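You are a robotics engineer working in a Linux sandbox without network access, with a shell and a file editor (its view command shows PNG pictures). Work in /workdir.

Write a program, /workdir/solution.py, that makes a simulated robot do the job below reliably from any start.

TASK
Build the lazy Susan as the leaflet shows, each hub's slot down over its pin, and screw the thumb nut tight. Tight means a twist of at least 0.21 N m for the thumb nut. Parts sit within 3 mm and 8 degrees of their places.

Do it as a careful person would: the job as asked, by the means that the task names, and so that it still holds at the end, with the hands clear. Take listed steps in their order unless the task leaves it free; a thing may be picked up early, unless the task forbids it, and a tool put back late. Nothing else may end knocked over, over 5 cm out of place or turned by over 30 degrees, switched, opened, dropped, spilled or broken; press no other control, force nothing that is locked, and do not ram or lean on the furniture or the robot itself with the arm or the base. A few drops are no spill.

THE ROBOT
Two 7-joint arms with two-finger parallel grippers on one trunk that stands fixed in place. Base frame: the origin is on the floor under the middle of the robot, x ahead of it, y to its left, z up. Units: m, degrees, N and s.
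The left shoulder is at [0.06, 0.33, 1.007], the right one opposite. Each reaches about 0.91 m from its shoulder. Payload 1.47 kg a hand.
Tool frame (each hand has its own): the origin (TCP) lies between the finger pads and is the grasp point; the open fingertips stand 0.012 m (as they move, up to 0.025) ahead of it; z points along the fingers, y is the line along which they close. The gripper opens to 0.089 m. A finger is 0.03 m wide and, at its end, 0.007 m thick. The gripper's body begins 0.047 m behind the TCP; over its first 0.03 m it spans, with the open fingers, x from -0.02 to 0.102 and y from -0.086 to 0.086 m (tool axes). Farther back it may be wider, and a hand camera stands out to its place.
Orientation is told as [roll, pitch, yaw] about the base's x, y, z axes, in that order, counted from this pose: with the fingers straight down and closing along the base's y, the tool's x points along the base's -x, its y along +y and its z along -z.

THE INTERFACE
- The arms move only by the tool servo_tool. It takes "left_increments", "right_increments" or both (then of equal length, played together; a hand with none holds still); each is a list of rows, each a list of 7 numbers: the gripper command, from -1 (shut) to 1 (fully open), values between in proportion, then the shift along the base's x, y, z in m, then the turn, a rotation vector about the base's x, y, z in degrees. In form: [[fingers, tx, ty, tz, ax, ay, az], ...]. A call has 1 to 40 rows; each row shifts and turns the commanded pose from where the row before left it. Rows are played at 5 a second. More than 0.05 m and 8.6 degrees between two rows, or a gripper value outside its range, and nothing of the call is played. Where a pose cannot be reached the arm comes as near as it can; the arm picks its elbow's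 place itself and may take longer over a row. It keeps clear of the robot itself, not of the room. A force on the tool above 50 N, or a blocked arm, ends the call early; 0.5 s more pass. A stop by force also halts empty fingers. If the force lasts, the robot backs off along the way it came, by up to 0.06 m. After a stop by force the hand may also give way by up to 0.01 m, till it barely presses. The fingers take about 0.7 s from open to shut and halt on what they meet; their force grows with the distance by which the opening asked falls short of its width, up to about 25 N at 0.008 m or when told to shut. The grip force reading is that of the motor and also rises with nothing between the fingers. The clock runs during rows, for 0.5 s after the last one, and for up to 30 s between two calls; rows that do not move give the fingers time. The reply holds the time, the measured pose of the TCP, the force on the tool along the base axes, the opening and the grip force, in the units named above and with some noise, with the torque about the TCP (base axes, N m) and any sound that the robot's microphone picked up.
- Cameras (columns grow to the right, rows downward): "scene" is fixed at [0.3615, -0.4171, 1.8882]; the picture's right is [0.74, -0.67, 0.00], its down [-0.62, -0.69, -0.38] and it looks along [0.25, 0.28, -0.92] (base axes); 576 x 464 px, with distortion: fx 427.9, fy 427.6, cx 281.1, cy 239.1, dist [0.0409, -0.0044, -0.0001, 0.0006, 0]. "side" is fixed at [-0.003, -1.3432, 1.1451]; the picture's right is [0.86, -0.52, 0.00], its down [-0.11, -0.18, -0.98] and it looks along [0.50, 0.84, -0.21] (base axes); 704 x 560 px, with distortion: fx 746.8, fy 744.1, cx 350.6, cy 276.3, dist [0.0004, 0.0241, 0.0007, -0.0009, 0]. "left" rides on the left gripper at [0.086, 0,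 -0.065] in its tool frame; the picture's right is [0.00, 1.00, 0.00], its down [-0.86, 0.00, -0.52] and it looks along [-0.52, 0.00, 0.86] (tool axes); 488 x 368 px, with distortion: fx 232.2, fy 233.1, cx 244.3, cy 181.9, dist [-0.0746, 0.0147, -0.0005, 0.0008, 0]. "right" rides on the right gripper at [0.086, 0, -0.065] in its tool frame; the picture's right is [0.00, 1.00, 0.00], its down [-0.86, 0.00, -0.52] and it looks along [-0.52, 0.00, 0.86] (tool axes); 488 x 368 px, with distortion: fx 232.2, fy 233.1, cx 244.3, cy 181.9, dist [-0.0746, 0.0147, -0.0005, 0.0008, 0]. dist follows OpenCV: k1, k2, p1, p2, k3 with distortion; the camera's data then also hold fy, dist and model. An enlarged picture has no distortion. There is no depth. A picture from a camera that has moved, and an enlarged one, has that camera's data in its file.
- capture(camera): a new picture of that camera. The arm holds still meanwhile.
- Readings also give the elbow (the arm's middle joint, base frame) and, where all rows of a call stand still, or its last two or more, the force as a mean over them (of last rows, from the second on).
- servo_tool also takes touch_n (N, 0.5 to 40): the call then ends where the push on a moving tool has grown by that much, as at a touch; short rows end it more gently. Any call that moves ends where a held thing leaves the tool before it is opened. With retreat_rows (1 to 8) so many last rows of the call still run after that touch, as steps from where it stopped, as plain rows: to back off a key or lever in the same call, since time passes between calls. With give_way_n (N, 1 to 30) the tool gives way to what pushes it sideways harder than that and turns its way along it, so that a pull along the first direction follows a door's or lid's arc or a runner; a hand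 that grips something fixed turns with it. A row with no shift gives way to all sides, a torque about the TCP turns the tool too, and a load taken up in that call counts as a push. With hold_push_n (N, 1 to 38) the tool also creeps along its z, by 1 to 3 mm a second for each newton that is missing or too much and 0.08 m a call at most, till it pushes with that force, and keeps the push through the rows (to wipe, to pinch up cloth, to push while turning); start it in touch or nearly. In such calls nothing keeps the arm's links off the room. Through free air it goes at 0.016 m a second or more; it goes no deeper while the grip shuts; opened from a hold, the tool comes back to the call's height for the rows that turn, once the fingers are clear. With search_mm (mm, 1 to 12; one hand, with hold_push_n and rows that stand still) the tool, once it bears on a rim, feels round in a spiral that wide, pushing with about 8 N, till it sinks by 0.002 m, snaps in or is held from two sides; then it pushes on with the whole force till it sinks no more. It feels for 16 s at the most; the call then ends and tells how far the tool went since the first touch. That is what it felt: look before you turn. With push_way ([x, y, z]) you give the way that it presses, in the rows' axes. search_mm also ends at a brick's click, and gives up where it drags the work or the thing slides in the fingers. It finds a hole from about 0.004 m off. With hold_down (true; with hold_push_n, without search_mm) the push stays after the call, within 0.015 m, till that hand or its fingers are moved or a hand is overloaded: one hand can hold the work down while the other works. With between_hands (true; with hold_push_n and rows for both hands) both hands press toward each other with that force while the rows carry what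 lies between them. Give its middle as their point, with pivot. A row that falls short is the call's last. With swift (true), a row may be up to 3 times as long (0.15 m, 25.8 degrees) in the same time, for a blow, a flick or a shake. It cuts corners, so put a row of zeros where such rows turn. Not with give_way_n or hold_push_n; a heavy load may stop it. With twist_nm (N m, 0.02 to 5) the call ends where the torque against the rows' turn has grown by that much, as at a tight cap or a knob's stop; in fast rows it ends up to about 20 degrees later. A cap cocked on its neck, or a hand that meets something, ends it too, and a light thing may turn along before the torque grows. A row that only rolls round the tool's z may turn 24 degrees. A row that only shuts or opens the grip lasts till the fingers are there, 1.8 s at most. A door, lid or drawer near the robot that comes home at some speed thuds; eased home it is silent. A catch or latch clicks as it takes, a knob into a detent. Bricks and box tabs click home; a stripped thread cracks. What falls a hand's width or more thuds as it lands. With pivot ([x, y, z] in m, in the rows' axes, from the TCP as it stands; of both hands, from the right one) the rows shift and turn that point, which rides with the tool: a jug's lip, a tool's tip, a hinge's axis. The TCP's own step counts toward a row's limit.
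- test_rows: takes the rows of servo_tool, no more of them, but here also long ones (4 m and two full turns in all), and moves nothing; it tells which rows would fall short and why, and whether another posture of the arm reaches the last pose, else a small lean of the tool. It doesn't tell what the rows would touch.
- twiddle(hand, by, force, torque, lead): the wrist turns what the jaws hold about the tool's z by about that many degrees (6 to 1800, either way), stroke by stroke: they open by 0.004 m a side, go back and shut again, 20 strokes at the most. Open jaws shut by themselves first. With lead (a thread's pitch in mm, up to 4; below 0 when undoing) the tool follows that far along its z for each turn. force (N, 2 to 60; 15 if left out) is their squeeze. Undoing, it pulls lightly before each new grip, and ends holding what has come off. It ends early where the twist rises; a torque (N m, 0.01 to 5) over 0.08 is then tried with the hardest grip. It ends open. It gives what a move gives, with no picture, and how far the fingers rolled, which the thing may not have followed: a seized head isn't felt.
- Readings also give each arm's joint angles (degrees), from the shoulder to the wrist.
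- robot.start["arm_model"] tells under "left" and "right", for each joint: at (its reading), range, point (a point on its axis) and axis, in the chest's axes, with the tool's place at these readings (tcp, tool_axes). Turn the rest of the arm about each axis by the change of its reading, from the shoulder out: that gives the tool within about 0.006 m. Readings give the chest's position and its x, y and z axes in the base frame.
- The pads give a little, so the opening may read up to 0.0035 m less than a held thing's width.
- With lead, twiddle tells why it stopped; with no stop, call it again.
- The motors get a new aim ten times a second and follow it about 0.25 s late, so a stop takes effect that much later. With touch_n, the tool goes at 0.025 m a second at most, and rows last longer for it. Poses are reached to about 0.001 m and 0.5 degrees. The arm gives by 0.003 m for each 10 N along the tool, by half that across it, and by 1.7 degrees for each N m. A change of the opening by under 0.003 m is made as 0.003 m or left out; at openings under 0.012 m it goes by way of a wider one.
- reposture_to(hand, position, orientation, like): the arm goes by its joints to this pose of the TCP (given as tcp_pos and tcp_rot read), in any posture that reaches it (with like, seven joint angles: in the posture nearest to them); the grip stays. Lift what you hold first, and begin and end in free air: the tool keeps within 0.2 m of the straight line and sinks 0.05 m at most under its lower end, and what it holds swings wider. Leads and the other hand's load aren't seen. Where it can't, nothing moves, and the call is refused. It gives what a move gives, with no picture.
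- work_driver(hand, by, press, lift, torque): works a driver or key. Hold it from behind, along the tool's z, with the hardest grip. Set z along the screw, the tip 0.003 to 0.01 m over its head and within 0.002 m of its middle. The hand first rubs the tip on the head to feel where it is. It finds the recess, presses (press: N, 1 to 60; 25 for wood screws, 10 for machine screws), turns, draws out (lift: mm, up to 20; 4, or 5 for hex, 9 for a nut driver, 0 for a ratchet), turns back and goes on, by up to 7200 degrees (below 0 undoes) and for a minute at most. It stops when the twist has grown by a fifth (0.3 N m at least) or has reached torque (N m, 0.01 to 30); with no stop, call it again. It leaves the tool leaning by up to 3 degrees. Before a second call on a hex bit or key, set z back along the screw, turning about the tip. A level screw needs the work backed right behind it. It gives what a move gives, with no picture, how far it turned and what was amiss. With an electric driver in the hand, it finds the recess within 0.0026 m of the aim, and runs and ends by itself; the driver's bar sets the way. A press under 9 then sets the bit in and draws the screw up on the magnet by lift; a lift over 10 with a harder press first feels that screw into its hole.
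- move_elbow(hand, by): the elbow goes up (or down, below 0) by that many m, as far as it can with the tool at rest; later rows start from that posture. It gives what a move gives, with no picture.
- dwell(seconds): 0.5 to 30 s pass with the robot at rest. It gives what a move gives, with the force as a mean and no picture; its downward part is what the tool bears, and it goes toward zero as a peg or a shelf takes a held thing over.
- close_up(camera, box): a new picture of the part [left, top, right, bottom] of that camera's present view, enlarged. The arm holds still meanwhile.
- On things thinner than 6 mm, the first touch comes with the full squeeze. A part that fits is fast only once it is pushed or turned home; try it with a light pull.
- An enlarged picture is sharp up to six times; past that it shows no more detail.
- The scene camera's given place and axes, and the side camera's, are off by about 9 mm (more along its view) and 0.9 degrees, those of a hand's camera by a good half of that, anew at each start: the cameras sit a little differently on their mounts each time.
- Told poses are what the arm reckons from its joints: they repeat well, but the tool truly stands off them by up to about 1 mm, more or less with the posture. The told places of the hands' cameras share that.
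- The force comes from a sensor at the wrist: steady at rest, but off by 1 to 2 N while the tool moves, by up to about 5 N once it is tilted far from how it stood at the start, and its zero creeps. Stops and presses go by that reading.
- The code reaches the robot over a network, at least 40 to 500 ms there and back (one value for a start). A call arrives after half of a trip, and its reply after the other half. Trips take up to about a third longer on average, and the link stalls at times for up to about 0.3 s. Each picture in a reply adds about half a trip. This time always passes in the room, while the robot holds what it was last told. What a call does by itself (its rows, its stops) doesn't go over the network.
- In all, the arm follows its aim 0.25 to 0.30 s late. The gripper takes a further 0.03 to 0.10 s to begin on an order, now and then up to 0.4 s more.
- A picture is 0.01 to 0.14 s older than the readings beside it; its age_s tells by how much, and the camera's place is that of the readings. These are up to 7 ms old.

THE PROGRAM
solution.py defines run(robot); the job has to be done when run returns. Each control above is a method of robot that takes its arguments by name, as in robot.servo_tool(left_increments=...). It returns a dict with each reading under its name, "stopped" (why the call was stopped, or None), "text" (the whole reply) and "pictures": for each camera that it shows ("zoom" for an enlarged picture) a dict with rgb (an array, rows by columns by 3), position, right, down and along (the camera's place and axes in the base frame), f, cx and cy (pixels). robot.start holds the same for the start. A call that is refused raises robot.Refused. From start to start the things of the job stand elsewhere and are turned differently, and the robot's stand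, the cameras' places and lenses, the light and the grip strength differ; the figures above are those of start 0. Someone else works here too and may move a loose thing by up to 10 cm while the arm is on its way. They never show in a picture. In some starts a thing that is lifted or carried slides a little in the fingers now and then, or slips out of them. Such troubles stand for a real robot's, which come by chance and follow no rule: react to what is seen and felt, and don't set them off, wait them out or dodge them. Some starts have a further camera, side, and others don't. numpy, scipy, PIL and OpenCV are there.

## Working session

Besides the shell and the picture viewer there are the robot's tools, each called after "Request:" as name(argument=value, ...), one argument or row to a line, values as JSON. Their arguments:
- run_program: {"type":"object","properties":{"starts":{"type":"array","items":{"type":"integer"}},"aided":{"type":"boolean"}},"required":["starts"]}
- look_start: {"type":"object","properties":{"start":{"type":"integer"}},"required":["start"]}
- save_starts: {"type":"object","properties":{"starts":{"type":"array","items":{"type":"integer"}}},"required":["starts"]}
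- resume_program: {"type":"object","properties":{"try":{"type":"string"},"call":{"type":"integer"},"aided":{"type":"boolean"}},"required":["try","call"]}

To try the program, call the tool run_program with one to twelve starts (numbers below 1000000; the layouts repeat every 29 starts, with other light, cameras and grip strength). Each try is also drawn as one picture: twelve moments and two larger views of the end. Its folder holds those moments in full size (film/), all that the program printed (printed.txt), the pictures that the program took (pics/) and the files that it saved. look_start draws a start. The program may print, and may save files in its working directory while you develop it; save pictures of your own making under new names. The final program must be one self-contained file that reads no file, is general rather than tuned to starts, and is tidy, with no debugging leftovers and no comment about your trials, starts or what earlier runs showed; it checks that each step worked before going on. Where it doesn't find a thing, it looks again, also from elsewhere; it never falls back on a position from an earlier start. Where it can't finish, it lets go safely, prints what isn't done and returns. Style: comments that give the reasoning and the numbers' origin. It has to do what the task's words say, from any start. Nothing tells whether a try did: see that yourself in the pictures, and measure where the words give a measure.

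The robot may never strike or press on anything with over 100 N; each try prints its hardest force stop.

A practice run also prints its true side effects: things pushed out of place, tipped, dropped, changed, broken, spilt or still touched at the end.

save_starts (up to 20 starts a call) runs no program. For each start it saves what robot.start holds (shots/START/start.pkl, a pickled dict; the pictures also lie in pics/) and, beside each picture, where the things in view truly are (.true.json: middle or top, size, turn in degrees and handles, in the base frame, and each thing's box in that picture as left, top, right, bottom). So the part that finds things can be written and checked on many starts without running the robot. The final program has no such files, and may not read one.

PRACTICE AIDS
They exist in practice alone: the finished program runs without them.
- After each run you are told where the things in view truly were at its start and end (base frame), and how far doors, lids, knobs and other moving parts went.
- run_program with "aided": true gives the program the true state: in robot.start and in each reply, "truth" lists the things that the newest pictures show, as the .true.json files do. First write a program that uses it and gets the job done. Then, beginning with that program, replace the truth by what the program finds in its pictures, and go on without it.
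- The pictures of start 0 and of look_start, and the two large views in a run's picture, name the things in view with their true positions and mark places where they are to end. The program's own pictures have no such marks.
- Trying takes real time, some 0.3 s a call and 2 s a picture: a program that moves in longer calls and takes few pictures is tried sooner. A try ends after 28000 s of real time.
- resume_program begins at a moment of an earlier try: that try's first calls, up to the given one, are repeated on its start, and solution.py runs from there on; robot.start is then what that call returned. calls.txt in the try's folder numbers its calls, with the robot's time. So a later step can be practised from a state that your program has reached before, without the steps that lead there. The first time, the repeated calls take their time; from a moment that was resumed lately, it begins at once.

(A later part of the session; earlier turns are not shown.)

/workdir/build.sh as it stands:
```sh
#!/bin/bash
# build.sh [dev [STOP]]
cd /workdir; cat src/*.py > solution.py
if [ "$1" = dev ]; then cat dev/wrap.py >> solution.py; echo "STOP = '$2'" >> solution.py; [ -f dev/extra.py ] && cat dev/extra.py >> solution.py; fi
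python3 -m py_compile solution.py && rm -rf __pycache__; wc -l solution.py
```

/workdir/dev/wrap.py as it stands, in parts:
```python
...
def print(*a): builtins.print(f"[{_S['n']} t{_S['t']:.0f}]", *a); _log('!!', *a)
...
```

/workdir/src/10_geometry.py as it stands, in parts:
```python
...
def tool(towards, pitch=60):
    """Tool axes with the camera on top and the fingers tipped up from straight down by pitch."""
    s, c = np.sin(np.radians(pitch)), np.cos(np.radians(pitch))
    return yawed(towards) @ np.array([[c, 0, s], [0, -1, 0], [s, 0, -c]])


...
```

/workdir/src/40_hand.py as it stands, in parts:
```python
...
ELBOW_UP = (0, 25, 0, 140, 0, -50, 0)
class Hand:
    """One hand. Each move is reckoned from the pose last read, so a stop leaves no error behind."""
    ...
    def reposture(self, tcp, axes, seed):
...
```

Request:
run_program(
  starts=[154,155,156,157,158,159,160,161,162,163,164,165],
)

```text
start 154: the program ran to its end; ended at 1444 s after 614 calls; force stops 0; side effects: none; picture: runs/068_start154/film.png
truly, at the start (base frame, m): carousel base middle [0.749, -0.108, 0.761], turned -89.0 degrees; carousel pole middle [0.571, -0.113, 0.759], turned -4.0 degrees; shelf pin middle [0.641, 0.059, 0.757], turned -95.0 degrees; shelf hub middle [0.551, 0.065, 0.751], turned -89.0 degrees; bearing ring middle [0.558, 0.172, 0.744], turned -99.0 degrees; carousel shelf middle [0.755, 0.225, 0.755], turned -90.0 degrees; shelf collar middle [0.557, 0.278, 0.747], turned -59.0 degrees; shelf pin middle [0.728, -0.257, 0.757], turned -80.0 degrees; shelf hub middle [0.599, -0.337, 0.751], turned -76.0 degrees; bearing ring middle [0.554, -0.411, 0.744], turned -88.0 degrees; carousel shelf middle [0.833, -0.453, 0.755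], turned -79.0 degrees; shelf collar middle [0.631, -0.479, 0.747], turned -71.0 degrees; pivot plate middle [0.678, 0.402, 0.746], turned -102.0 degrees; thumb nut middle [0.635, -0.608, 0.747], turned -80.0 degrees; pole rest middle [0.571, -0.112, 0.749], turned -94.0 degrees; pin rest middle [0.641, 0.059, 0.748], turned -95.0 degrees
truly, at the end (base frame, m): carousel base middle [0.766, -0.076, 0.761], turned -91.0 degrees; carousel pole middle [0.766, -0.075, 0.892], turned 87.0 degrees; shelf pin middle [0.766, -0.075, 0.801], turned -94.0 degrees; shelf hub middle [0.766, -0.075, 0.807], turned -94.0 degrees; bearing ring middle [0.765, -0.075, 0.822], turned -113.0 degrees; carousel shelf middle [0.766, -0.076, 0.841], turned -114.0 degrees; shelf collar middle [0.766, -0.076, 0.863], turned -85.0 degrees; shelf pin middle [0.766, -0.076, 0.916], turned -95.0 degrees; shelf hub middle [0.766, -0.076, 0.922], turned -95.0 degrees; bearing ring middle [0.766, -0.076, 0.937], turned -58.0 degrees; carousel shelf middle [0.766, -0.075, 0.956], turned -52.0 degrees; shelf collar middle [0.766, -0.075, 0.978], turned -38.0 degrees; pivot plate middle [0.765, -0.075, 1.013], turned -143.0 degrees; thumb nut middle [0.766, -0.075, 1.026], turned -35.0 degrees; pin rest middle [0.728, -0.257, 0.748], turned -80.0 degrees; pin rest middle [0.641, 0.058, 0.748], turned -94.0 degrees
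[47 t110] stand the pole in the base: the tang and the socket are not to be seen
[613 t1440] The thumb nut took 0.32 N m.
[613 t1440] The lazy Susan is built.
calls 614 time 1444 cpu 102

start 155: the program ran to its end; ended at 1198 s after 602 calls; force stops 0; side effects: none; picture: runs/068_start155/film.png
truly, at the start (base frame, m): carousel base middle [0.737, -0.098, 0.761], turned -92.0 degrees; carousel pole middle [0.568, -0.143, 0.759], turned 5.0 degrees; shelf pin middle [0.668, 0.062, 0.757], turned -91.0 degrees; shelf hub middle [0.58, 0.11, 0.751], turned -79.0 degrees; bearing ring middle [0.584, 0.175, 0.744], turned -99.0 degrees; carousel shelf middle [0.755, 0.225, 0.755], turned -90.0 degrees; shelf collar middle [0.571, 0.322, 0.747], turned -73.0 degrees; shelf pin middle [0.646, -0.302, 0.757], turned -54.0 degrees; shelf hub middle [0.664, -0.378, 0.751], turned -95.0 degrees; bearing ring middle [0.671, -0.487, 0.744], turned -83.0 degrees; carousel shelf middle [0.846, -0.443, 0.755], turned -89.0 degrees; shelf collar middle [0.661, -0.55, 0.747], turned -118.0 degrees; pivot plate middle [0.652, 0.411, 0.746], turned -96.0 degrees; thumb nut middle [0.569, -0.529, 0.747], turned -120.0 degrees; pole rest middle [0.569, -0.142, 0.749], turned -85.0 degrees; pin rest middle [0.646, -0.302, 0.748], turned -54.0 degrees
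truly, at the end (base frame, m): carousel base middle [0.737, -0.098, 0.761], turned -92.0 degrees; carousel pole middle [0.737, -0.098, 0.892], turned 85.0 degrees; shelf pin middle [0.736, -0.097, 0.801], turned -96.0 degrees; shelf hub middle [0.737, -0.097, 0.807], turned -97.0 degrees; bearing ring middle [0.736, -0.097, 0.822], turned -117.0 degrees; carousel shelf middle [0.737, -0.098, 0.841], turned -112.0 degrees; shelf collar middle [0.737, -0.098, 0.863], turned -109.0 degrees; shelf pin middle [0.737, -0.097, 0.916], turned -95.0 degrees; shelf hub middle [0.737, -0.098, 0.922], turned -95.0 degrees; bearing ring middle [0.737, -0.098, 0.937], turned -54.0 degrees; carousel shelf middle [0.737, -0.098, 0.956], turned -64.0 degrees; shelf collar middle [0.737, -0.098, 0.978], turned -81.0 degrees; pivot plate middle [0.737, -0.097, 1.013], turned -139.0 degrees; thumb nut middle [0.737, -0.098, 1.026], turned -77.0 degrees; pin rest middle [0.646, -0.302, 0.748], turned -53.0 degrees; pole rest middle [0.569, -0.142, 0.749], turned -85.0 degrees
[151 t277] fit the lower shelf: the shelf slipped out of the fingers
[599 t1191] The thumb nut took 0.27 N m.
[599 t1191] The lazy Susan is built.
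calls 602 time 1198 cpu 114

start 156: the program ran to its end; ended at 1269 s after 560 calls; force stops 0; side effects: none; picture: runs/068_start156/film.png
truly, at the start (base frame, m): carousel base middle [0.802, -0.084, 0.761], turned -84.0 degrees; carousel pole middle [0.574, -0.121, 0.759], turned 7.0 degrees; shelf pin middle [0.736, 0.078, 0.757], turned -61.0 degrees; shelf hub middle [0.562, 0.084, 0.751], turned -109.0 degrees; bearing ring middle [0.591, 0.207, 0.744], turned -75.0 degrees; carousel shelf middle [0.772, 0.258, 0.755], turned -92.0 degrees; shelf collar middle [0.559, 0.143, 0.747], turned -90.0 degrees; shelf pin middle [0.666, -0.284, 0.757], turned -109.0 degrees; shelf hub middle [0.655, -0.366, 0.751], turned -87.0 degrees; bearing ring middle [0.558, -0.312, 0.744], turned -99.0 degrees; carousel shelf middle [0.866, -0.373, 0.755], turned -100.0 degrees; shelf collar middle [0.557, -0.474, 0.747], turned -61.0 degrees; pivot plate middle [0.578, 0.389, 0.746], turned -79.0 degrees; thumb nut middle [0.555, -0.578, 0.747], turned -58.0 degrees; pin rest middle [0.736, 0.079, 0.748], turned -61.0 degrees; pole rest middle [0.574, -0.121, 0.749], turned -83.0 degrees
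truly, at the end (base frame, m): carousel base middle [0.747, -0.087, 0.761], turned -85.0 degrees; carousel pole middle [0.747, -0.087, 0.892], turned 93.0 degrees; shelf pin middle [0.748, -0.087, 0.801], turned -87.0 degrees; shelf hub middle [0.748, -0.087, 0.807], turned -87.0 degrees; bearing ring middle [0.748, -0.087, 0.937], turned -96.0 degrees; carousel shelf middle [0.748, -0.087, 0.956], turned -120.0 degrees; shelf collar middle [0.747, -0.086, 0.863], turned -104.0 degrees; shelf pin middle [0.747, -0.087, 0.916], turned -88.0 degrees; shelf hub middle [0.747, -0.087, 0.922], turned -89.0 degrees; bearing ring middle [0.747, -0.087, 0.822], turned -85.0 degrees; carousel shelf middle [0.748, -0.086, 0.841], turned -81.0 degrees; shelf collar middle [0.747, -0.087, 0.978], turned -27.0 degrees; pivot plate middle [0.747, -0.086, 1.013], turned -117.0 degrees; thumb nut middle [0.747, -0.087, 1.026], turned -10.0 degrees; pin rest middle [0.666, -0.284, 0.748], turned -109.0 degrees; pin rest middle [0.736, 0.079, 0.748], turned -61.0 degrees
[558 t1263] The thumb nut took 0.33 N m.
[558 t1263] The lazy Susan is built.
calls 560 time 1269 cpu 96

start 157: the program ran to its end; ended at 1232 s after 568 calls; force stops 0; side effects: none; picture: runs/068_start157/film.png
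truly, at the start (base frame, m): carousel base middle [0.72, -0.076, 0.761], turned -90.0 degrees; carousel pole middle [0.573, -0.131, 0.759], turned -1.0 degrees; shelf pin middle [0.711, 0.067, 0.757], turned -94.0 degrees; shelf hub middle [0.596, 0.137, 0.751], turned -84.0 degrees; bearing ring middle [0.579, 0.211, 0.744], turned -86.0 degrees; carousel shelf middle [0.766, 0.242, 0.755], turned -89.0 degrees; shelf collar middle [0.59, 0.278, 0.747], turned -115.0 degrees; shelf pin middle [0.635, -0.232, 0.757], turned -78.0 degrees; shelf hub middle [0.664, -0.333, 0.751], turned -91.0 degrees; bearing ring middle [0.584, -0.383, 0.744], turned -103.0 degrees; carousel shelf middle [0.876, -0.391, 0.755], turned -67.0 degrees; shelf collar middle [0.615, -0.469, 0.747], turned -81.0 degrees; pivot plate middle [0.573, 0.366, 0.746], turned -85.0 degrees; thumb nut middle [0.575, -0.528, 0.747], turned -71.0 degrees; pole rest middle [0.574, -0.131, 0.749], turned -91.0 degrees; pin rest middle [0.635, -0.231, 0.748], turned -78.0 degrees
truly, at the end (base frame, m): carousel base middle [0.72, -0.076, 0.761], turned -90.0 degrees; carousel pole middle [0.72, -0.076, 0.892], turned 87.0 degrees; shelf pin middle [0.72, -0.076, 0.801], turned -95.0 degrees; shelf hub middle [0.721, -0.075, 0.807], turned -96.0 degrees; bearing ring middle [0.72, -0.075, 0.822], turned -108.0 degrees; carousel shelf middle [0.721, -0.076, 0.841], turned -113.0 degrees; shelf collar middle [0.721, -0.076, 0.863], turned -143.0 degrees; shelf pin middle [0.721, -0.076, 0.916], turned -94.0 degrees; shelf hub middle [0.72, -0.075, 0.922], turned -94.0 degrees; bearing ring middle [0.72, -0.076, 0.937], turned -79.0 degrees; carousel shelf middle [0.72, -0.076, 0.956], turned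 -46.0 degrees; shelf collar middle [0.72, -0.076, 0.978], turned -55.0 degrees; pivot plate middle [0.72, -0.075, 1.013], turned -123.0 degrees; thumb nut middle [0.72, -0.076, 1.026], turned -33.0 degrees; pin rest middle [0.635, -0.233, 0.748], turned -79.0 degrees; pin rest middle [0.711, 0.068, 0.748], turned -94.0 degrees
[211 t422] fit the upper pin: the pin slipped out of the fingers
[565 t1222] The thumb nut took 0.30 N m.
[565 t1222] The lazy Susan is built.
calls 568 time 1232 cpu 107

start 158: the program ran to its end; ended at 1303 s after 577 calls; force stops 0; side effects: none; picture: runs/068_start158/film.png
truly, at the start (base frame, m): carousel base middle [0.736, -0.083, 0.761], turned -94.0 degrees; carousel pole middle [0.557, -0.118, 0.759], turned 5.0 degrees; shelf pin middle [0.644, 0.066, 0.757], turned -93.0 degrees; shelf hub middle [0.564, 0.065, 0.751], turned -91.0 degrees; bearing ring middle [0.56, 0.166, 0.744], turned -114.0 degrees; carousel shelf middle [0.755, 0.225, 0.755], turned -90.0 degrees; shelf collar middle [0.567, 0.303, 0.747], turned -85.0 degrees; shelf pin middle [0.684, -0.258, 0.757], turned -86.0 degrees; shelf hub middle [0.573, -0.321, 0.751], turned -85.0 degrees; bearing ring middle [0.556, -0.395, 0.744], turned -88.0 degrees; carousel shelf middle [0.787, -0.474, 0.755], turned -116.0 degrees; shelf collar middle [0.559, -0.467, 0.747], turned -119.0 degrees; pivot plate middle [0.665, 0.407, 0.746], turned -103.0 degrees; thumb nut middle [0.577, -0.526, 0.747], turned -76.0 degrees; pole rest middle [0.558, -0.117, 0.749], turned -85.0 degrees; pin rest middle [0.684, -0.258, 0.748], turned -86.0 degrees
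truly, at the end (base frame, m): carousel base middle [0.768, -0.117, 0.761], turned -94.0 degrees; carousel pole middle [0.768, -0.116, 0.892], turned 84.0 degrees; shelf pin middle [0.768, -0.116, 0.916], turned -98.0 degrees; shelf hub middle [0.768, -0.116, 0.807], turned -98.0 degrees; bearing ring middle [0.768, -0.116, 0.822], turned -132.0 degrees; carousel shelf middle [0.768, -0.116, 0.841], turned -117.0 degrees; shelf collar middle [0.768, -0.116, 0.978], turned -118.0 degrees; shelf pin middle [0.769, -0.116, 0.801], turned -98.0 degrees; shelf hub middle [0.768, -0.116, 0.922], turned -99.0 degrees; bearing ring middle [0.768, -0.116, 0.937], turned -68.0 degrees; carousel shelf middle [0.768, -0.116, 0.956], turned -91.0 degrees; shelf collar middle [0.768, -0.116, 0.863], turned -92.0 degrees; pivot plate middle [0.767, -0.116, 1.013], turned -146.0 degrees; thumb nut middle [0.768, -0.116, 1.026], turned -45.0 degrees; pin rest middle [0.683, -0.258, 0.748], turned -86.0 degrees; pin rest middle [0.644, 0.066, 0.748], turned -93.0 degrees
[574 t1292] The thumb nut took 0.37 N m.
[574 t1292] The lazy Susan is built.
calls 577 time 1302 cpu 90

start 159: the program ran to its end; ended at 1139 s after 555 calls; force stops 0; side effects: none; picture: runs/068_start159/film.png
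truly, at the start (base frame, m): carousel base middle [0.753, -0.083, 0.761], turned -92.0 degrees; carousel pole middle [0.553, -0.128, 0.759], turned 1.0 degrees; shelf pin middle [0.658, 0.071, 0.757], turned -87.0 degrees; shelf hub middle [0.574, 0.06, 0.751], turned -67.0 degrees; bearing ring middle [0.566, 0.143, 0.744], turned -79.0 degrees; carousel shelf middle [0.755, 0.239, 0.755], turned -91.0 degrees; shelf collar middle [0.558, 0.212, 0.747], turned -97.0 degrees; shelf pin middle [0.647, -0.247, 0.757], turned -110.0 degrees; shelf hub middle [0.58, -0.335, 0.751], turned -112.0 degrees; bearing ring middle [0.645, -0.332, 0.744], turned -88.0 degrees; carousel shelf middle [0.835, -0.362, 0.755], turned -86.0 degrees; shelf collar middle [0.572, -0.422, 0.747], turned -103.0 degrees; pivot plate middle [0.565, 0.355, 0.746], turned -110.0 degrees; thumb nut middle [0.617, -0.598, 0.747], turned -80.0 degrees; pole rest middle [0.554, -0.127, 0.749], turned -89.0 degrees; pin rest middle [0.658, 0.072, 0.748], turned -87.0 degrees
truly, at the end (base frame, m): carousel base middle [0.753, -0.083, 0.761], turned -92.0 degrees; carousel pole middle [0.753, -0.083, 0.892], turned 86.0 degrees; shelf pin middle [0.753, -0.083, 0.801], turned -96.0 degrees; shelf hub middle [0.752, -0.082, 0.807], turned -96.0 degrees; bearing ring middle [0.753, -0.082, 0.937], turned -88.0 degrees; carousel shelf middle [0.752, -0.082, 0.956], turned -117.0 degrees; shelf collar middle [0.753, -0.082, 0.863], turned -117.0 degrees; shelf pin middle [0.753, -0.082, 0.916], turned -94.0 degrees; shelf hub middle [0.753, -0.082, 0.922], turned -94.0 degrees; bearing ring middle [0.753, -0.082, 0.822], turned -72.0 degrees; carousel shelf middle [0.753, -0.082, 0.841],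 turned -68.0 degrees; shelf collar middle [0.753, -0.082, 0.978], turned -68.0 degrees; pivot plate middle [0.753, -0.082, 1.013], turned -154.0 degrees; thumb nut middle [0.753, -0.083, 1.026], turned -31.0 degrees; pin rest middle [0.647, -0.247, 0.748], turned -106.0 degrees; pin rest middle [0.658, 0.072, 0.748], turned -87.0 degrees
[553 t1130] The thumb nut took 0.27 N m.
[553 t1130] The lazy Susan is built.
calls 555 time 1139 cpu 95

start 160: the program ran to its end; ended at 157 s after 74 calls; force stops 0; side effects: none; picture: runs/068_start160/film.png
truly, at the start (base frame, m): carousel base middle [0.765, -0.097, 0.761], turned -99.0 degrees; carousel pole middle [0.56, -0.106, 0.759], turned -3.0 degrees; shelf pin middle [0.637, 0.06, 0.757], turned -86.0 degrees; shelf hub middle [0.575, 0.131, 0.751], turned -62.0 degrees; bearing ring middle [0.57, 0.21, 0.744], turned -88.0 degrees; carousel shelf middle [0.761, 0.248, 0.755], turned -90.0 degrees; shelf collar middle [0.551, 0.27, 0.747], turned -94.0 degrees; shelf pin middle [0.652, -0.255, 0.757], turned -89.0 degrees; shelf hub middle [0.608, -0.339, 0.751], turned -83.0 degrees; bearing ring middle [0.665, -0.488, 0.744], turned -96.0 degrees; carousel shelf middle [0.855, -0.398, 0.755], turned -99.0 degrees; shelf collar middle [0.554, -0.415, 0.747], turned -70.0 degrees; pivot plate middle [0.581, 0.337, 0.746], turned -93.0 degrees; thumb nut middle [0.637, -0.427, 0.747], turned -79.0 degrees; pole rest middle [0.561, -0.105, 0.749], turned -93.0 degrees; pin rest middle [0.652, -0.255, 0.748], turned -89.0 degrees
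truly, at the end (base frame, m): carousel base middle [0.765, -0.097, 0.761], turned -99.0 degrees; carousel pole middle [0.765, -0.097, 0.892], turned 80.0 degrees; shelf pin middle [0.637, 0.06, 0.757], turned -86.0 degrees; shelf hub middle [0.575, 0.131, 0.751], turned -62.0 degrees; bearing ring middle [0.57, 0.21, 0.744], turned -88.0 degrees; carousel shelf middle [0.761, 0.248, 0.755], turned -90.0 degrees; shelf collar middle [0.551, 0.27, 0.747], turned -94.0 degrees; shelf pin middle [0.652, -0.255, 0.757], turned -89.0 degrees; shelf hub middle [0.608, -0.339, 0.751], turned -83.0 degrees; bearing ring middle [0.665, -0.488, 0.744], turned -96.0 degrees; carousel shelf middle [0.855, -0.398, 0.755], turned -99.0 degrees; shelf collar middle [0.554, -0.415, 0.747], turned -70.0 degrees; pivot plate middle [0.581, 0.337, 0.746], turned -93.0 degrees; thumb nut middle [0.637, -0.427, 0.747], turned -79.0 degrees; pin rest middle [0.652, -0.255, 0.748], turned -89.0 degrees; pin rest middle [0.637, 0.06, 0.748], turned -86.0 degrees
[52 t117] stand the pole in the base: it found no way there; nothing moved
[56 t130] stand the pole in the base: no pole is to be seen
[58 t133] stand the pole in the base: no pole is to be seen
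[60 t136] stand the pole in the base: no pole is to be seen
[62 t139] stand the pole in the base: no pole is to be seen
[64 t142] stand the pole in the base: no pole is to be seen
[66 t144] stand the pole in the base: no pole is to be seen
[68 t147] stand the pole in the base: no pole is to be seen
[70 t150] stand the pole in the base: no pole is to be seen
[72 t154] stand the pole in the base: no pole is to be seen
[72 t154] Stopped: ten attempts failed. Not done: stand the pole in the base, fit the lower pin, fit the lower hub, fit the lower ring, fit the lower shelf, fit the lower collar, fit the upper pin, fit the upper hub, fit the upper ring, fit the upper shelf, fit the upper collar, fit the pivot plate, screw the thumb nut tight.
calls 73 time 157 cpu 26

start 161: the program ran to its end; ended at 1133 s after 548 calls; force stops 0; side effects: none; picture: runs/068_start161/film.png
truly, at the start (base frame, m): carousel base middle [0.724, -0.109, 0.761], turned -88.0 degrees; carousel pole middle [0.571, -0.102, 0.759], turned 4.0 degrees; shelf pin middle [0.697, 0.04, 0.757], turned -90.0 degrees; shelf hub middle [0.575, 0.112, 0.751], turned -75.0 degrees; bearing ring middle [0.583, 0.192, 0.744], turned -65.0 degrees; carousel shelf middle [0.755, 0.225, 0.755], turned -90.0 degrees; shelf collar middle [0.558, 0.269, 0.747], turned -86.0 degrees; shelf pin middle [0.638, -0.278, 0.757], turned -80.0 degrees; shelf hub middle [0.636, -0.408, 0.751], turned -77.0 degrees; bearing ring middle [0.555, -0.363, 0.744], turned -101.0 degrees; carousel shelf middle [0.851, -0.395, 0.755], turned -102.0 degrees; shelf collar middle [0.548, -0.463, 0.747], turned -97.0 degrees; pivot plate middle [0.699, 0.418, 0.746], turned -123.0 degrees; thumb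 nut middle [0.608, -0.524, 0.747], turned -65.0 degrees; pole rest middle [0.572, -0.101, 0.749], turned -86.0 degrees; pin rest middle [0.638, -0.277, 0.748], turned -80.0 degrees
truly, at the end (base frame, m): carousel base middle [0.724, -0.108, 0.761], turned -88.0 degrees; carousel pole middle [0.724, -0.108, 0.892], turned 89.0 degrees; shelf pin middle [0.724, -0.108, 0.801], turned -92.0 degrees; shelf hub middle [0.725, -0.108, 0.807], turned -93.0 degrees; bearing ring middle [0.724, -0.108, 0.937], turned -82.0 degrees; carousel shelf middle [0.724, -0.108, 0.956], turned -118.0 degrees; shelf collar middle [0.724, -0.108, 0.978], turned -114.0 degrees; shelf pin middle [0.725, -0.109, 0.916], turned -92.0 degrees; shelf hub middle [0.725, -0.108, 0.922], turned -93.0 degrees; bearing ring middle [0.724, -0.108, 0.822], turned -84.0 degrees; carousel shelf middle [0.725, -0.109, 0.841], turned -86.0 degrees; shelf collar middle [0.724, -0.109, 0.863], turned -67.0 degrees; pivot plate middle [0.724, -0.108, 1.013], turned 179.0 degrees; thumb nut middle [0.724, -0.108, 1.026], turned -28.0 degrees; pin rest middle [0.638, -0.278, 0.748], turned -80.0 degrees; pin rest middle [0.697, 0.04, 0.748], turned -89.0 degrees
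[357 t639] fit the pivot plate: the plate slipped out of the fingers
[545 t1122] The thumb nut took 0.38 N m.
[545 t1122] The lazy Susan is built.
calls 548 time 1133 cpu 97

start 162: the program ran to its end; ended at 1310 s after 575 calls; force stops 0; side effects: none; picture: runs/068_start162/film.png
truly, at the start (base frame, m): carousel base middle [0.774, -0.105, 0.761], turned -97.0 degrees; carousel pole middle [0.572, -0.128, 0.759], turned -8.0 degrees; shelf pin middle [0.659, 0.058, 0.757], turned -98.0 degrees; shelf hub middle [0.562, 0.099, 0.751], turned -89.0 degrees; bearing ring middle [0.549, 0.165, 0.744], turned -87.0 degrees; carousel shelf middle [0.759, 0.232, 0.755], turned -93.0 degrees; shelf collar middle [0.55, 0.27, 0.747], turned -74.0 degrees; shelf pin middle [0.654, -0.276, 0.757], turned -83.0 degrees; shelf hub middle [0.572, -0.329, 0.751], turned -91.0 degrees; bearing ring middle [0.554, -0.399, 0.744], turned -92.0 degrees; carousel shelf middle [0.821, -0.441, 0.755], turned -92.0 degrees; shelf collar middle [0.549, -0.47, 0.747], turned -105.0 degrees; pivot plate middle [0.559, 0.378, 0.746], turned -81.0 degrees; thumb nut middle [0.646, -0.449, 0.747], turned -87.0 degrees; pole rest middle [0.573, -0.127, 0.749], turned -98.0 degrees; pin rest middle [0.654, -0.275, 0.748], turned -83.0 degrees
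truly, at the end (base frame, m): carousel base middle [0.774, -0.105, 0.761], turned -97.0 degrees; carousel pole middle [0.774, -0.106, 0.892], turned 80.0 degrees; shelf pin middle [0.775, -0.106, 0.801], turned -101.0 degrees; shelf hub middle [0.774, -0.105, 0.807], turned -101.0 degrees; bearing ring middle [0.774, -0.106, 0.822], turned -105.0 degrees; carousel shelf middle [0.774, -0.105, 0.956], turned -119.0 degrees; shelf collar middle [0.774, -0.106, 0.863], turned -100.0 degrees; shelf pin middle [0.775, -0.106, 0.916], turned -97.0 degrees; shelf hub middle [0.774, -0.106, 0.922], turned -97.0 degrees; bearing ring middle [0.774, -0.106, 0.937], turned -67.0 degrees; carousel shelf middle [0.774, -0.106, 0.841], turned -68.0 degrees; shelf collar middle [0.774, -0.105, 0.978], turned -71.0 degrees; pivot plate middle [0.774, -0.105, 1.013], turned -130.0 degrees; thumb nut middle [0.774, -0.106, 1.026], turned -55.0 degrees; pin rest middle [0.654, -0.276, 0.748], turned -82.0 degrees; pin rest middle [0.659, 0.058, 0.748], turned -98.0 degrees
[574 t1306] The thumb nut took 0.29 N m.
[574 t1306] The lazy Susan is built.
calls 575 time 1310 cpu 96

start 163: the program ran to its end; ended at 1271 s after 586 calls; force stops 0; side effects: none; picture: runs/068_start163/film.png
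truly, at the start (base frame, m): carousel base middle [0.782, -0.096, 0.761], turned -81.0 degrees; carousel pole middle [0.564, -0.07, 0.759], turned 0.0 degrees; shelf pin middle [0.716, 0.077, 0.757], turned -99.0 degrees; shelf hub middle [0.588, 0.128, 0.751], turned -91.0 degrees; bearing ring middle [0.585, 0.213, 0.744], turned -81.0 degrees; carousel shelf middle [0.77, 0.243, 0.755], turned -89.0 degrees; shelf collar middle [0.566, 0.276, 0.747], turned -90.0 degrees; shelf pin middle [0.641, -0.312, 0.757], turned -81.0 degrees; shelf hub middle [0.57, -0.31, 0.751], turned -110.0 degrees; bearing ring middle [0.573, -0.396, 0.744], turned -91.0 degrees; carousel shelf middle [0.849, -0.436, 0.755], turned -95.0 degrees; shelf collar middle [0.67, -0.397, 0.747], turned -113.0 degrees; pivot plate middle [0.586, 0.338, 0.746], turned -94.0 degrees; thumb nut middle [0.584, -0.54, 0.747], turned -115.0 degrees; pin rest middle [0.716, 0.078, 0.748], turned -99.0 degrees; pole rest middle [0.565, -0.069, 0.749], turned -90.0 degrees
truly, at the end (base frame, m): carousel base middle [0.782, -0.096, 0.761], turned -81.0 degrees; carousel pole middle [0.782, -0.096, 0.892], turned 97.0 degrees; shelf pin middle [0.782, -0.096, 0.801], turned -83.0 degrees; shelf hub middle [0.782, -0.096, 0.807], turned -83.0 degrees; bearing ring middle [0.782, -0.095, 0.822], turned -97.0 degrees; carousel shelf middle [0.783, -0.095, 0.841], turned -115.0 degrees; shelf collar middle [0.782, -0.096, 0.978], turned -141.0 degrees; shelf pin middle [0.782, -0.096, 0.916], turned -83.0 degrees; shelf hub middle [0.782, -0.096, 0.922], turned -84.0 degrees; bearing ring middle [0.782, -0.096, 0.937], turned -68.0 degrees; carousel shelf middle [0.783, -0.096, 0.956], turned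 -71.0 degrees; shelf collar middle [0.782, -0.095, 0.863], turned -90.0 degrees; pivot plate middle [0.782, -0.095, 1.013], turned -132.0 degrees; thumb nut middle [0.782, -0.096, 1.026], turned -72.0 degrees; pin rest middle [0.641, -0.311, 0.748], turned -81.0 degrees; pin rest middle [0.716, 0.078, 0.748], turned -99.0 degrees
[585 t1267] The thumb nut took 0.29 N m.
[585 t1267] The lazy Susan is built.
calls 586 time 1271 cpu 91

start 164: the program ran to its end; ended at 1356 s after 646 calls; force stops 0; side effects: none; picture: runs/068_start164/film.png
truly, at the start (base frame, m): carousel base middle [0.789, -0.094, 0.761], turned -88.0 degrees; carousel pole middle [0.557, -0.14, 0.759], turned -1.0 degrees; shelf pin middle [0.627, 0.079, 0.757], turned -59.0 degrees; shelf hub middle [0.556, 0.139, 0.751], turned -94.0 degrees; bearing ring middle [0.561, 0.207, 0.744], turned -81.0 degrees; carousel shelf middle [0.764, 0.253, 0.755], turned -89.0 degrees; shelf collar middle [0.596, 0.264, 0.747], turned -83.0 degrees; shelf pin middle [0.673, -0.262, 0.757], turned -78.0 degrees; shelf hub middle [0.653, -0.334, 0.751], turned -107.0 degrees; bearing ring middle [0.559, -0.401, 0.744], turned -72.0 degrees; carousel shelf middle [0.857, -0.455, 0.755], turned -75.0 degrees; shelf collar middle [0.588, -0.464, 0.747], turned -90.0 degrees; pivot plate middle [0.589, 0.331, 0.746], turned -95.0 degrees; thumb nut middle [0.642, -0.484, 0.747], turned -60.0 degrees; pole rest middle [0.558, -0.14, 0.749], turned -91.0 degrees; pin rest middle [0.673, -0.262, 0.748], turned -78.0 degrees
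truly, at the end (base frame, m): carousel base middle [0.789, -0.094, 0.761], turned -88.0 degrees; carousel pole middle [0.789, -0.094, 0.892], turned 90.0 degrees; shelf pin middle [0.789, -0.094, 0.916], turned -92.0 degrees; shelf hub middle [0.789, -0.094, 0.922], turned -93.0 degrees; bearing ring middle [0.789, -0.095, 0.822], turned -106.0 degrees; carousel shelf middle [0.789, -0.094, 0.841], turned -118.0 degrees; shelf collar middle [0.789, -0.094, 0.863], turned -123.0 degrees; shelf pin middle [0.789, -0.094, 0.801], turned -94.0 degrees; shelf hub middle [0.789, -0.094, 0.807], turned -94.0 degrees; bearing ring middle [0.788, -0.094, 0.937], turned -51.0 degrees; carousel shelf middle [0.788, -0.094, 0.956], turned -52.0 degrees; shelf collar middle [0.789, -0.094, 0.978], turned -61.0 degrees; pivot plate middle [0.789, -0.094, 1.013], turned -121.0 degrees; thumb nut middle [0.789, -0.094, 1.026], turned -34.0 degrees; pin rest middle [0.673, -0.262, 0.748], turned -78.0 degrees; pin rest middle [0.627, 0.079, 0.748], turned -59.0 degrees
[644 t1350] The thumb nut took 0.26 N m.
[644 t1350] The lazy Susan is built.
calls 646 time 1356 cpu 88

start 165: the program ran to its end; ended at 1325 s after 648 calls; force stops 0; side effects: none; picture: runs/068_start165/film.png
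truly, at the start (base frame, m): carousel base middle [0.772, -0.109, 0.761], turned -94.0 degrees; carousel pole middle [0.55, -0.118, 0.759], turned 1.0 degrees; shelf pin middle [0.674, 0.071, 0.757], turned -67.0 degrees; shelf hub middle [0.561, 0.1, 0.751], turned -100.0 degrees; bearing ring middle [0.582, 0.168, 0.744], turned -77.0 degrees; carousel shelf middle [0.756, 0.26, 0.755], turned -91.0 degrees; shelf collar middle [0.575, 0.296, 0.747], turned -106.0 degrees; shelf pin middle [0.672, -0.269, 0.757], turned -85.0 degrees; shelf hub middle [0.573, -0.305, 0.751], turned -101.0 degrees; bearing ring middle [0.566, -0.376, 0.744], turned -99.0 degrees; carousel shelf middle [0.77, -0.442, 0.755], turned -90.0 degrees; shelf collar middle [0.566, -0.488, 0.747], turned -99.0 degrees; pivot plate middle [0.573, 0.365, 0.746], turned -85.0 degrees; thumb nut middle [0.585, -0.585, 0.747], turned -109.0 degrees; pin rest middle [0.673, 0.072, 0.748], turned -67.0 degrees; pole rest middle [0.551, -0.118, 0.749], turned -89.0 degrees
truly, at the end (base frame, m): carousel base middle [0.797, -0.092, 0.761], turned -95.0 degrees; carousel pole middle [0.797, -0.092, 0.892], turned 82.0 degrees; shelf pin middle [0.798, -0.092, 0.801], turned -98.0 degrees; shelf hub middle [0.798, -0.092, 0.807], turned -99.0 degrees; bearing ring middle [0.797, -0.092, 0.822], turned -93.0 degrees; carousel shelf middle [0.798, -0.092, 0.841], turned -119.0 degrees; shelf collar middle [0.797, -0.092, 0.863], turned -141.0 degrees; shelf pin middle [0.799, -0.093, 0.916], turned -99.0 degrees; shelf hub middle [0.798, -0.092, 0.922], turned -99.0 degrees; bearing ring middle [0.798, -0.092, 0.937], turned -79.0 degrees; carousel shelf middle [0.798, -0.092, 0.956], turned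 -65.0 degrees; shelf collar middle [0.798, -0.092, 0.978], turned -61.0 degrees; pivot plate middle [0.797, -0.091, 1.013], turned -127.0 degrees; thumb nut middle [0.797, -0.092, 1.026], turned -66.0 degrees; pin rest middle [0.672, -0.269, 0.748], turned -84.0 degrees; pin rest middle [0.674, 0.071, 0.748], turned -67.0 degrees
[48 t96] stand the pole in the base: the tang and the socket are not to be seen
[647 t1322] The thumb nut took 0.30 N m.
[647 t1322] The lazy Susan is built.
calls 648 time 1325 cpu 101
```

```bash
cd /workdir; sed -n '/== stand the pole/,$p' runs/068_start160/log.txt | cut -c1-210 | head -60; echo; for r in runs/06[058]_start*; do grep -B1 -m3 "repo r" $r/log.txt | tail -0; awk '/== stand/{f=1} /== fit the lower pin/{print FILENAME, p2; print "      ", p1; exit} f&&/ r /{p2=p1; p1=$0}' $r/log.txt | sed -E 's/F \[[^]]*\] M [-0-9.]+ //; s/  +/ /g' | cut -c1-130; done | head -40
```

```text
== stand the pole in the base
26 t59 serv l 13 [0.5499 0.3206 0.8889] az-1 F [0.3, 0.1, -0.3] M 0.0 o 0.0196 [ 14  14 -14 159  -3 -54   4]  
27 t62 serv r 11 [ 0.4902 -0.1099  0.8346] az27 F [3.5, -1.2, -0.1] M 0.35 o 0.0 [ 10  30  19 157   4 -66 -10]  
  ~ map 28 hub(0.574,0.132;0.97) ring(0.569,0.212;0.95) pin(0.652,-0.253;0.90) pole(0.560,-0.102;0.83) pin(0.635,0.062;0.72) pole(0.593,0.318;0.50) shelf(0.758,0.246;0.73)
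  ~ locate_lying_pole V29  -> ([ 0.5604 -0.0829  0.759 ] 87.603 [0.9272 0.4978 0.127 ])
  ~ locate_lying_pole V29  -> ([ 0.5593 -0.1057  0.759 ] 267.328 [0.919  0.5419 0.5857])
30 t68 serv r 4 [ 0.4902 -0.1105  0.9146] az27 F [4.6, -0.8, 0.0] M 0.37 o 0.034 [  6   7  22 162   3 -49  -4]  
31 t71 repo r 0 [ 0.5591 -0.1052  0.9084] az178 F [-0.2, 0.5, 0.2] M 0.01 o 0.034 [ 18  36   4  75   6  89 113]  
32 t73 serv r 5 [ 0.5845 -0.1076  0.8229] az177 F [-0.4, 0.4, 0.0] M 0.02 o 0.034 [ 18  45   3  74   6  82 111]  
  ~ locate_lying_pole V33  -> ([ 0.5604 -0.1079  0.759 ] 267.275 [0.8906 0.6958 0.1785])
34 t75 serv r 3 [ 0.578  -0.1084  0.804 ] az177 F [-0.3, 0.7, 0.6] M 0.03 o 0.034 [ 18  45   3  77   6  78 111]  
35 t78 serv r 9 [ 0.5674 -0.1088  0.7765] az177 F [-0.6, -0.1, 0.3] M -0.01 o 0.034 [ 18  45   3  82   7  73 110] touch 
36 t80 serv r 3 [ 0.5674 -0.1088  0.7765] az177 F [-0.8, -0.1, 0.6] M -0.01 o 0.0189 [ 18  45   3  82   7  73 110]  
37 t82 serv r 5 [ 0.5675 -0.1088  0.806 ] az177 F [-0.3, 0.2, -1.2] M 0.0 o 0.0189 [ 18  43   3  81   7  77 111]  
38 t84 serv r 7 [ 0.567  -0.1088  0.9759] az177 F [-0.3, 0.5, -1.4] M 0.02 o 0.0189 [ 18  36   3  64   7 100 113]  
39 t87 serv r 13 [ 0.5668 -0.1083  0.9763] az-97 F [0.6, 0.0, -1.5] M -0.04 o 0.0189 [ 22  28  12  78 -22  90  43]  
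40 t91 serv r 13 [ 0.5683 -0.1095  0.9758] az-11 F [1.8, -0.1, -1.5] M -0.02 o 0.0189 [  9   5  19 116 -22  44 -38]  
41 t94 serv r 14 [ 0.6941 -0.111   0.9823] az59 F [3.8, -1.7, -1.2] M 0.61 o 0.0189 [ -24   32   33  109  109   56 -148]  
42 t96 serv r 4 [ 0.7542 -0.1138  1.01  ] az59 F [3.7, -1.9, -1.0] M 0.62 o 0.0189 [ -19   38   30   94  103   52 -139]  
43 t98 serv r 4 [ 0.7539 -0.1128  0.935 ] az59 F [3.6, -2.2, -1.3] M 0.62 o 0.0189 [ -18   46   29   93  104   54 -147]  
44 t102 serv l 13 [ 0.6451 -0.0771  0.8004] az-28 F [0.2, 0.1, -0.3] M -0.01 o 0.0884 [ 41  54  -2 105  14 -44  -4]  
46 t105 serv l 6 [0.7264 0.0281 0.8098] az-42 F [0.2, 0.2, -0.3] M -0.02 o 0.0884 [  6  58  10  95 -40 -38  11]  
  ~ locate_tang (V45 V47)  -> ([ 0.7647 -0.0973  0.8226] R[ 0.5 -0.4 -2.3] [ 0.7644 -0.0972  0.7821] -9.241 0.851)
48 t108 serv r 4 [ 0.7534 -0.1109  0.9229] az52 F [4.1, -1.9, -1.2] M 0.65 o 0.0189 [ -18   45   30   97  115   49 -155]  
49 t112 serv r 18 [ 0.7532 -0.1111  0.8952] az52 F [3.9, -1.9, 0.2] M 0.66 o 0.0189 [ -17   48   29   96  115   50 -157] touch ['stopped in row 17 (right hand): the force on the tool changed by as much as was a
50 t114 serv r 3 [ 0.7532 -0.111   0.8952] az52 F [4.2, -1.9, 0.2] M 0.66 o 0.0488 [ -17   48   29   96  115   50 -157]  
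51 t115 serv r 4 [ 0.7223 -0.1507  0.8954] az52 F [3.7, -1.6, 0.3] M 0.58 o 0.0488 [ -23   43   29  105  114   55 -158]  
52 t117 serv r 5 [ 0.6723 -0.2504  0.9253] az52 F [4.2, -1.7, 0.0] M 0.65 o 0.0488 [ -34   32   25  117  106   66 -152]  
REFUSED reposture_to it found no way there; nothing moved
!! stand the pole in the base: it found no way there; nothing moved
53 t122 serv r 11 [ 0.5495 -0.4395  0.8902] az-13 F [3.9, -0.4, 0.0] M -0.05 o 0.0488 [  83   50  -88  147  150   36 -107]  
54 t127 repo r 0 [ 0.5495 -0.4392  0.89  ] az-13 F [4.4, -1.2, -0.4] M 0.01 o 0.0488 [ -7  15  -6 157  -1 -52   2]  
55 t130 serv l 9 [0.5199 0.1407 0.8897] az-30 F [0.5, 0.0, 0.0] M -0.02 o 0.0 [ 12  12   1 157 -19 -45   4]  
!! stand the pole in the base: no pole is to be seen
57 t133 serv l 5 [0.5202 0.1397 0.8901] az-10 F [0.7, 0.0, 0.2] M 0.0 o 0.0 [ 32  12   5 154  33 -45 -10]  
!! stand the pole in the base: no pole is to be seen
59 t136 serv l 6 [0.5194 0.1401 0.8892] az-40 F [0.4, 0.2, -0.2] M -0.03 o 0.0 [  4  14   0 152 -43 -45  11]  
!! stand the pole in the base: no pole is to be seen
61 t139 serv l 7 [0.5204 0.14   0.8897] az-0 F [0.3, 0.0, 0.0] M 0.01 o 0.0 [ 38  16   6 148  54 -47 -17]  
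!! stand the pole in the base: no pole is to be seen
63 t142 serv l 5 [0.5197 0.1402 0.8901] az-20 F [0.4, 0.1, -0.1] M -0.02 o 0.0 [ 22  11   3 158   7 -44  -2]  
!! stand the pole in the base: no pole is to be seen
65 t144 serv l 4 [0.5206 0.1407 0.8892] az-30 F [0.4, 0.1, -0.1] M -0.02 o 0.0 [ 12  12   2 157 -18 -45   4]  
!! stand the pole in the base: no pole is to be seen
67 t147 serv l 5 [0.5196 0.14   0.8901] az-10 F [0.5, 0.0, -0.2] M -0.01 o 0.0 [ 31  12   5 155  32 -45  -9]  
!! stand the pole in the base: no pole is to be seen
69 t150 serv l 6 [0.5196 0.1401 0.8905] az-40 F [0.4, 0.0, -0.3] M -0.02 o 0.0 [  4  14   1 152 -43 -44  12]  
!! stand the pole in the base: no pole is to be seen
71 t154 serv l 7 [0.5195 0.1404 0.8892] az-0 F [0.7, 0.1, -0.1] M 0.0 o 0.0 [ 38  16   6 148  54 -47 -17]  
!! stand the pole in the base: no pole is to be seen
!! Stopped: ten attempts failed. Not done: stand the pole in the base, fit the lower pin, fit the lower hub, fit the lower ring, fit the lower shelf, fit the lower collar, fit the upper pin, fit the upper hub, 
73 t157 serv l 7 [0.5494 0.3204 0.8904] az-1 F [0.6, 0.2, -0.2] M -0.02 o 0.0 [  8  14  -8 160  -1 -53   2]  

runs/060_start120/log.txt 53 t140 serv r 5 [ 0.6552 -0.2823 0.9247] az60 o 0.0488 [ -37 34 22 113 93 74 -147] 
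 54 t144 repo r 0 [ 0.5801 -0.3256 0.9001] az8 o 0.0488 [ -9 15 2 153 -18 -48 4] 
runs/060_start121/log.txt 56 t124 serv r 5 [ 0.6496 -0.2739 0.9243] az57 o 0.0488 [ -43 34 29 117 95 69 -149] 
 57 t129 repo r 0 [ 0.5796 -0.3185 0.8995] az8 o 0.0488 [ -8 15 2 153 -16 -48 3] 
runs/060_start122/log.txt 55 t120 serv r 5 [ 0.6422 -0.2474 0.9207] az50 o 0.0488 [ -22 26 11 125 113 73 -155] 
 56 t125 repo r 0 [ 0.5801 -0.2967 0.9006] az8 o 0.0488 [ -5 14 4 154 -10 -48 1] 
runs/060_start123/log.txt 59 t137 serv r 5 [ 0.6506 -0.2603 0.925 ] az57 o 0.0488 [ -31 30 17 118 100 74 -150] 
 60 t141 repo r 0 [ 0.58 -0.3051 0.9 ] az8 o 0.0488 [ -4 15 2 154 -12 -48 2] 
runs/060_start124/log.txt 53 t128 serv r 5 [ 0.65 -0.2528 0.9241] az58 o 0.0487 [ -29 31 16 118 101 74 -150] 
 54 t132 repo r 0 [ 0.58 -0.295 0.9004] az8 o 0.0487 [ -2 14 2 154 -10 -48 2] 
runs/060_start125/log.txt 53 t126 serv r 5 [ 0.6685 -0.2685 0.9223] az62 o 0.0488 [ -39 38 26 109 89 71 -145] 
 54 t130 repo r 0 [ 0.5796 -0.3075 0.9003] az8 o 0.0488 [ -5 15 2 154 -12 -48 3] 
runs/060_start126/log.txt 63 t132 serv r 5 [ 0.6515 -0.2538 0.9213] az59 o 0.049 [ -26 31 13 116 100 76 -149] 
 64 t136 repo r 0 [ 0.58 -0.2986 0.8999] az8 o 0.049 [ -4 15 2 154 -10 -49 2] 
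runs/060_start127/log.txt 52 t115 serv r 5 [ 0.7244 -0.2448 0.9222] az65 o 0.0488 [ -41 51 38 94 78 61 -138] 
 53 t119 repo r 0 [ 0.5792 -0.2843 0.8995] az8 o 0.0488 [ -1 15 3 154 -6 -48 0] 
runs/060_start128/log.txt 55 t142 serv r 5 [ 0.6381 -0.2349 0.9233] az62 o 0.0488 [ -32 31 20 118 97 74 -150] 
 56 t146 repo r 0 [ 0.5799 -0.2756 0.9004] az8 o 0.0488 [ 1 15 3 154 -4 -48 0] 
runs/060_start129/log.txt 54 t114 serv r 5 [ 0.6487 -0.2386 0.9245] az56 o 0.0487 [ -25 29 14 120 106 74 -151] 
 55 t118 repo r 0 [ 0.58 -0.2825 0.8995] az8 o 0.0487 [ 0 15 3 154 -5 -48 0] 
runs/065_start130/log.txt 55 t120 serv r 5 [ 0.6683 -0.2413 0.9271] az60 o 0.0488 [ -25 33 14 113 100 74 -147] 
 56 t124 repo r 0 [ 0.5795 -0.283 0.8999] az8 o 0.0488 [ 0 15 2 154 -6 -48 1] 
runs/065_start131/log.txt 52 t120 serv r 5 [ 0.6707 -0.2499 0.9218] az50 o 0.0488 [ -36 32 27 118 108 65 -155] 
 53 t124 repo r 0 [ 0.5802 -0.2966 0.9002] az8 o 0.0488 [ -2 15 1 153 -11 -48 2] 
runs/065_start132/log.txt 98 t215 serv r 5 [ 0.7082 -0.2705 0.9237] az57 o 0.0488 [ -44 45 37 104 89 61 -145] 
 99 t219 repo r 0 [ 0.5803 -0.3117 0.9001] az8 o 0.0488 [ -6 15 2 153 -14 -48 3] 
runs/065_start133/log.txt 52 t127 serv r 5 [ 0.6843 -0.2579 0.9194] az53 o 0.0486 [ -40 37 31 113 101 63 -152] 
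 53 t132 repo r 0 [ 0.5798 -0.3044 0.8999] az8 o 0.0486 [ -5 15 2 154 -12 -48 2] 
runs/065_start134/log.txt 53 t112 serv r 5 [ 0.7117 -0.2604 0.9246] az72 o 0.0487 [ -43 55 39 89 68 69 -132] 
 54 t115 repo r 0 [ 0.5798 -0.2961 0.8997] az8 o 0.0487 [ -2 15 2 154 -10 -48 2] 
runs/065_start135/log.txt 53 t125 serv r 5 [ 0.7071 -0.2528 0.9238] az61 o 0.0488 [ -33 42 25 102 92 68 -144] 
 54 t129 repo r 0 [ 0.5804 -0.2943 0.8998] az8 o 0.0488 [ -4 15 4 153 -9 -48 1] 
runs/065_start136/log.txt 52 t120 serv r 5 [ 0.6847 -0.2657 0.9211] az55 o 0.0488 [ -30 35 18 111 101 71 -149] 
 53 t124 repo r 0 [ 0.5796 -0.31 0.8998] az8 o 0.0488 [ -6 15 2 153 -14 -48 3] 
runs/065_start137/log.txt 53 t117 serv r 5 [ 0.7231 -0.2675 0.9204] az64 o 0.0488 [ -48 55 46 95 72 58 -137] 
 54 t121 repo r 0 [ 0.5799 -0.3054 0.9 ] az8 o 0.0488 [ -5 15 2 153 -13 -49 2] 
runs/065_start138/log.txt 53 t118 serv r 5 [ 0.6666 -0.2581 0.921 ] az56 o 0.0488 [ -35 34 24 115 99 69 -150] 
 54 t122 repo r 0 [ 0.5792 -0.3027 0.8999] az8 o 0.0488 [ -4 15 2 154 -12 -49 2] 
runs/065_start139/log.txt 54 t126 serv r 5 [ 0.6506 -0.2672 0.9245] az66 o 0.0489 [ -42 38 29 110 84 73 -144] 
 55 t130 repo r 0 [ 0.5798 -0.3048 0.9003] az8 o 0.0489 [ -5 14 2 154 -12 -48 2] 
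```

```bash
cd /workdir; grep -l "REFUSED" runs/*/log.txt | while read f; do echo "$f: $(grep -c REFUSED $f) $(grep -m1 REFUSED $f | cut -c1-140)"; done; grep -n "reposture" src/*.py
```

```text
runs/034_start7/log.txt: 1 REFUSED reposture_to it found no way there; nothing moved
runs/068_start160/log.txt: 1 REFUSED reposture_to it found no way there; nothing moved
src/40_hand.py:169:    def reposture(self, tcp, axes, seed):
src/40_hand.py:175:            self.read(self.robot.reposture_to(hand=self.side, position=tcp.tolist(), orientation=angles.tolist(),
src/50_job.py:52:            hand.reposture(*hand.pose, ELBOW_UP)
src/50_job.py:78:            hand.reposture(np.array([0.52, outer, 0.89]), tool(0, 56), ELBOW_UP)
src/50_job.py:303:        hand.reposture(hand.home + 0.02 * UP, grip, seed(grip))
src/50_job.py:316:        hand.reposture(hand.home, hand.home_axes, ELBOW_UP)
src/50_job.py:346:        hand.reposture(middle + 0.15 * UP, axes, (20, 30, 0, 100, 0, 50, wrap(WRIST_LEVEL - yaw)))
src/50_job.py:403:        hand.reposture(np.array([0.58, socket[1] - 0.2, 0.9]), tool(8), ELBOW_UP)
```

```bash
cd /workdir; grep -n "REFUSED" -B3 -A4 runs/034_start7/log.txt | cut -c1-170; sed -n 50,56p runs/068_start160/calls.txt; cat > dev/extra.py <<'E'
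def run(robot):
    h = Hand(robot, "right")
    builtins.print(h.tcp, h.joints)
    goal = np.array([0.58, -0.0972 - 0.2, 0.9])
    for off in ([0, 0, 0], [0, 0, 0], [0, 0, 0], [0, 0, 0.02], [0, 0, 0.04], [0, 0, 0.06], [0, -0.05, 0.03]):
        try:
            h.reposture(goal + off, tool(8), ELBOW_UP); builtins.print('ok', off, h.joints); break
        except Mishap as e: builtins.print('refused', off, e)
E
./build.sh dev ""
```

```text
30-  ~ locate_lying_pole V29  -> ([ 0.5589 -0.0999  0.759 ] 94.697 [0.9195 0.4198 0.2324])
31-  ~ locate_lying_pole V29  -> ([ 0.5591 -0.1005  0.759 ] 274.800 [0.9317 0.6251 0.5338])
32-30 t69 serv r 4 [ 0.4832 -0.127   0.9151] az26 F [-0.2, -0.2, -0.1] M 0.0 o 0.0339 [  6   5  19 164   1 -49  -2]  
33:REFUSED reposture_to it found no way there; nothing moved
34-!! stand the pole in the base: it found no way there; nothing moved
35-31 t72 serv r 7 [ 0.5951 -0.2471  0.8799] az0 F [-0.2, -0.3, -0.1] M 0.05 o 0.0339 [  7  22  12 147  22 -51  -9]  
36-32 t74 serv r 7 [ 0.5497 -0.4404  0.8905] az-0 F [0.0, -0.2, -0.1] M 0.03 o 0.0339 [-26  16  -1 154 -29 -52   5]  
37-33 t77 serv l 7 [0.52   0.1403 0.8903] az-30 F [-0.5, -0.3, 0.0] M 0.06 o 0.0 [ 16  12  -3 157 -20 -45   6]  
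50 113.8 s servo_tool
51 115.4 s servo_tool
52 117.3 s servo_tool
53 122.5 s servo_tool
54 126.9 s reposture_to
55 130.0 s servo_tool
56 130.3 s capture
2182 solution.py
```

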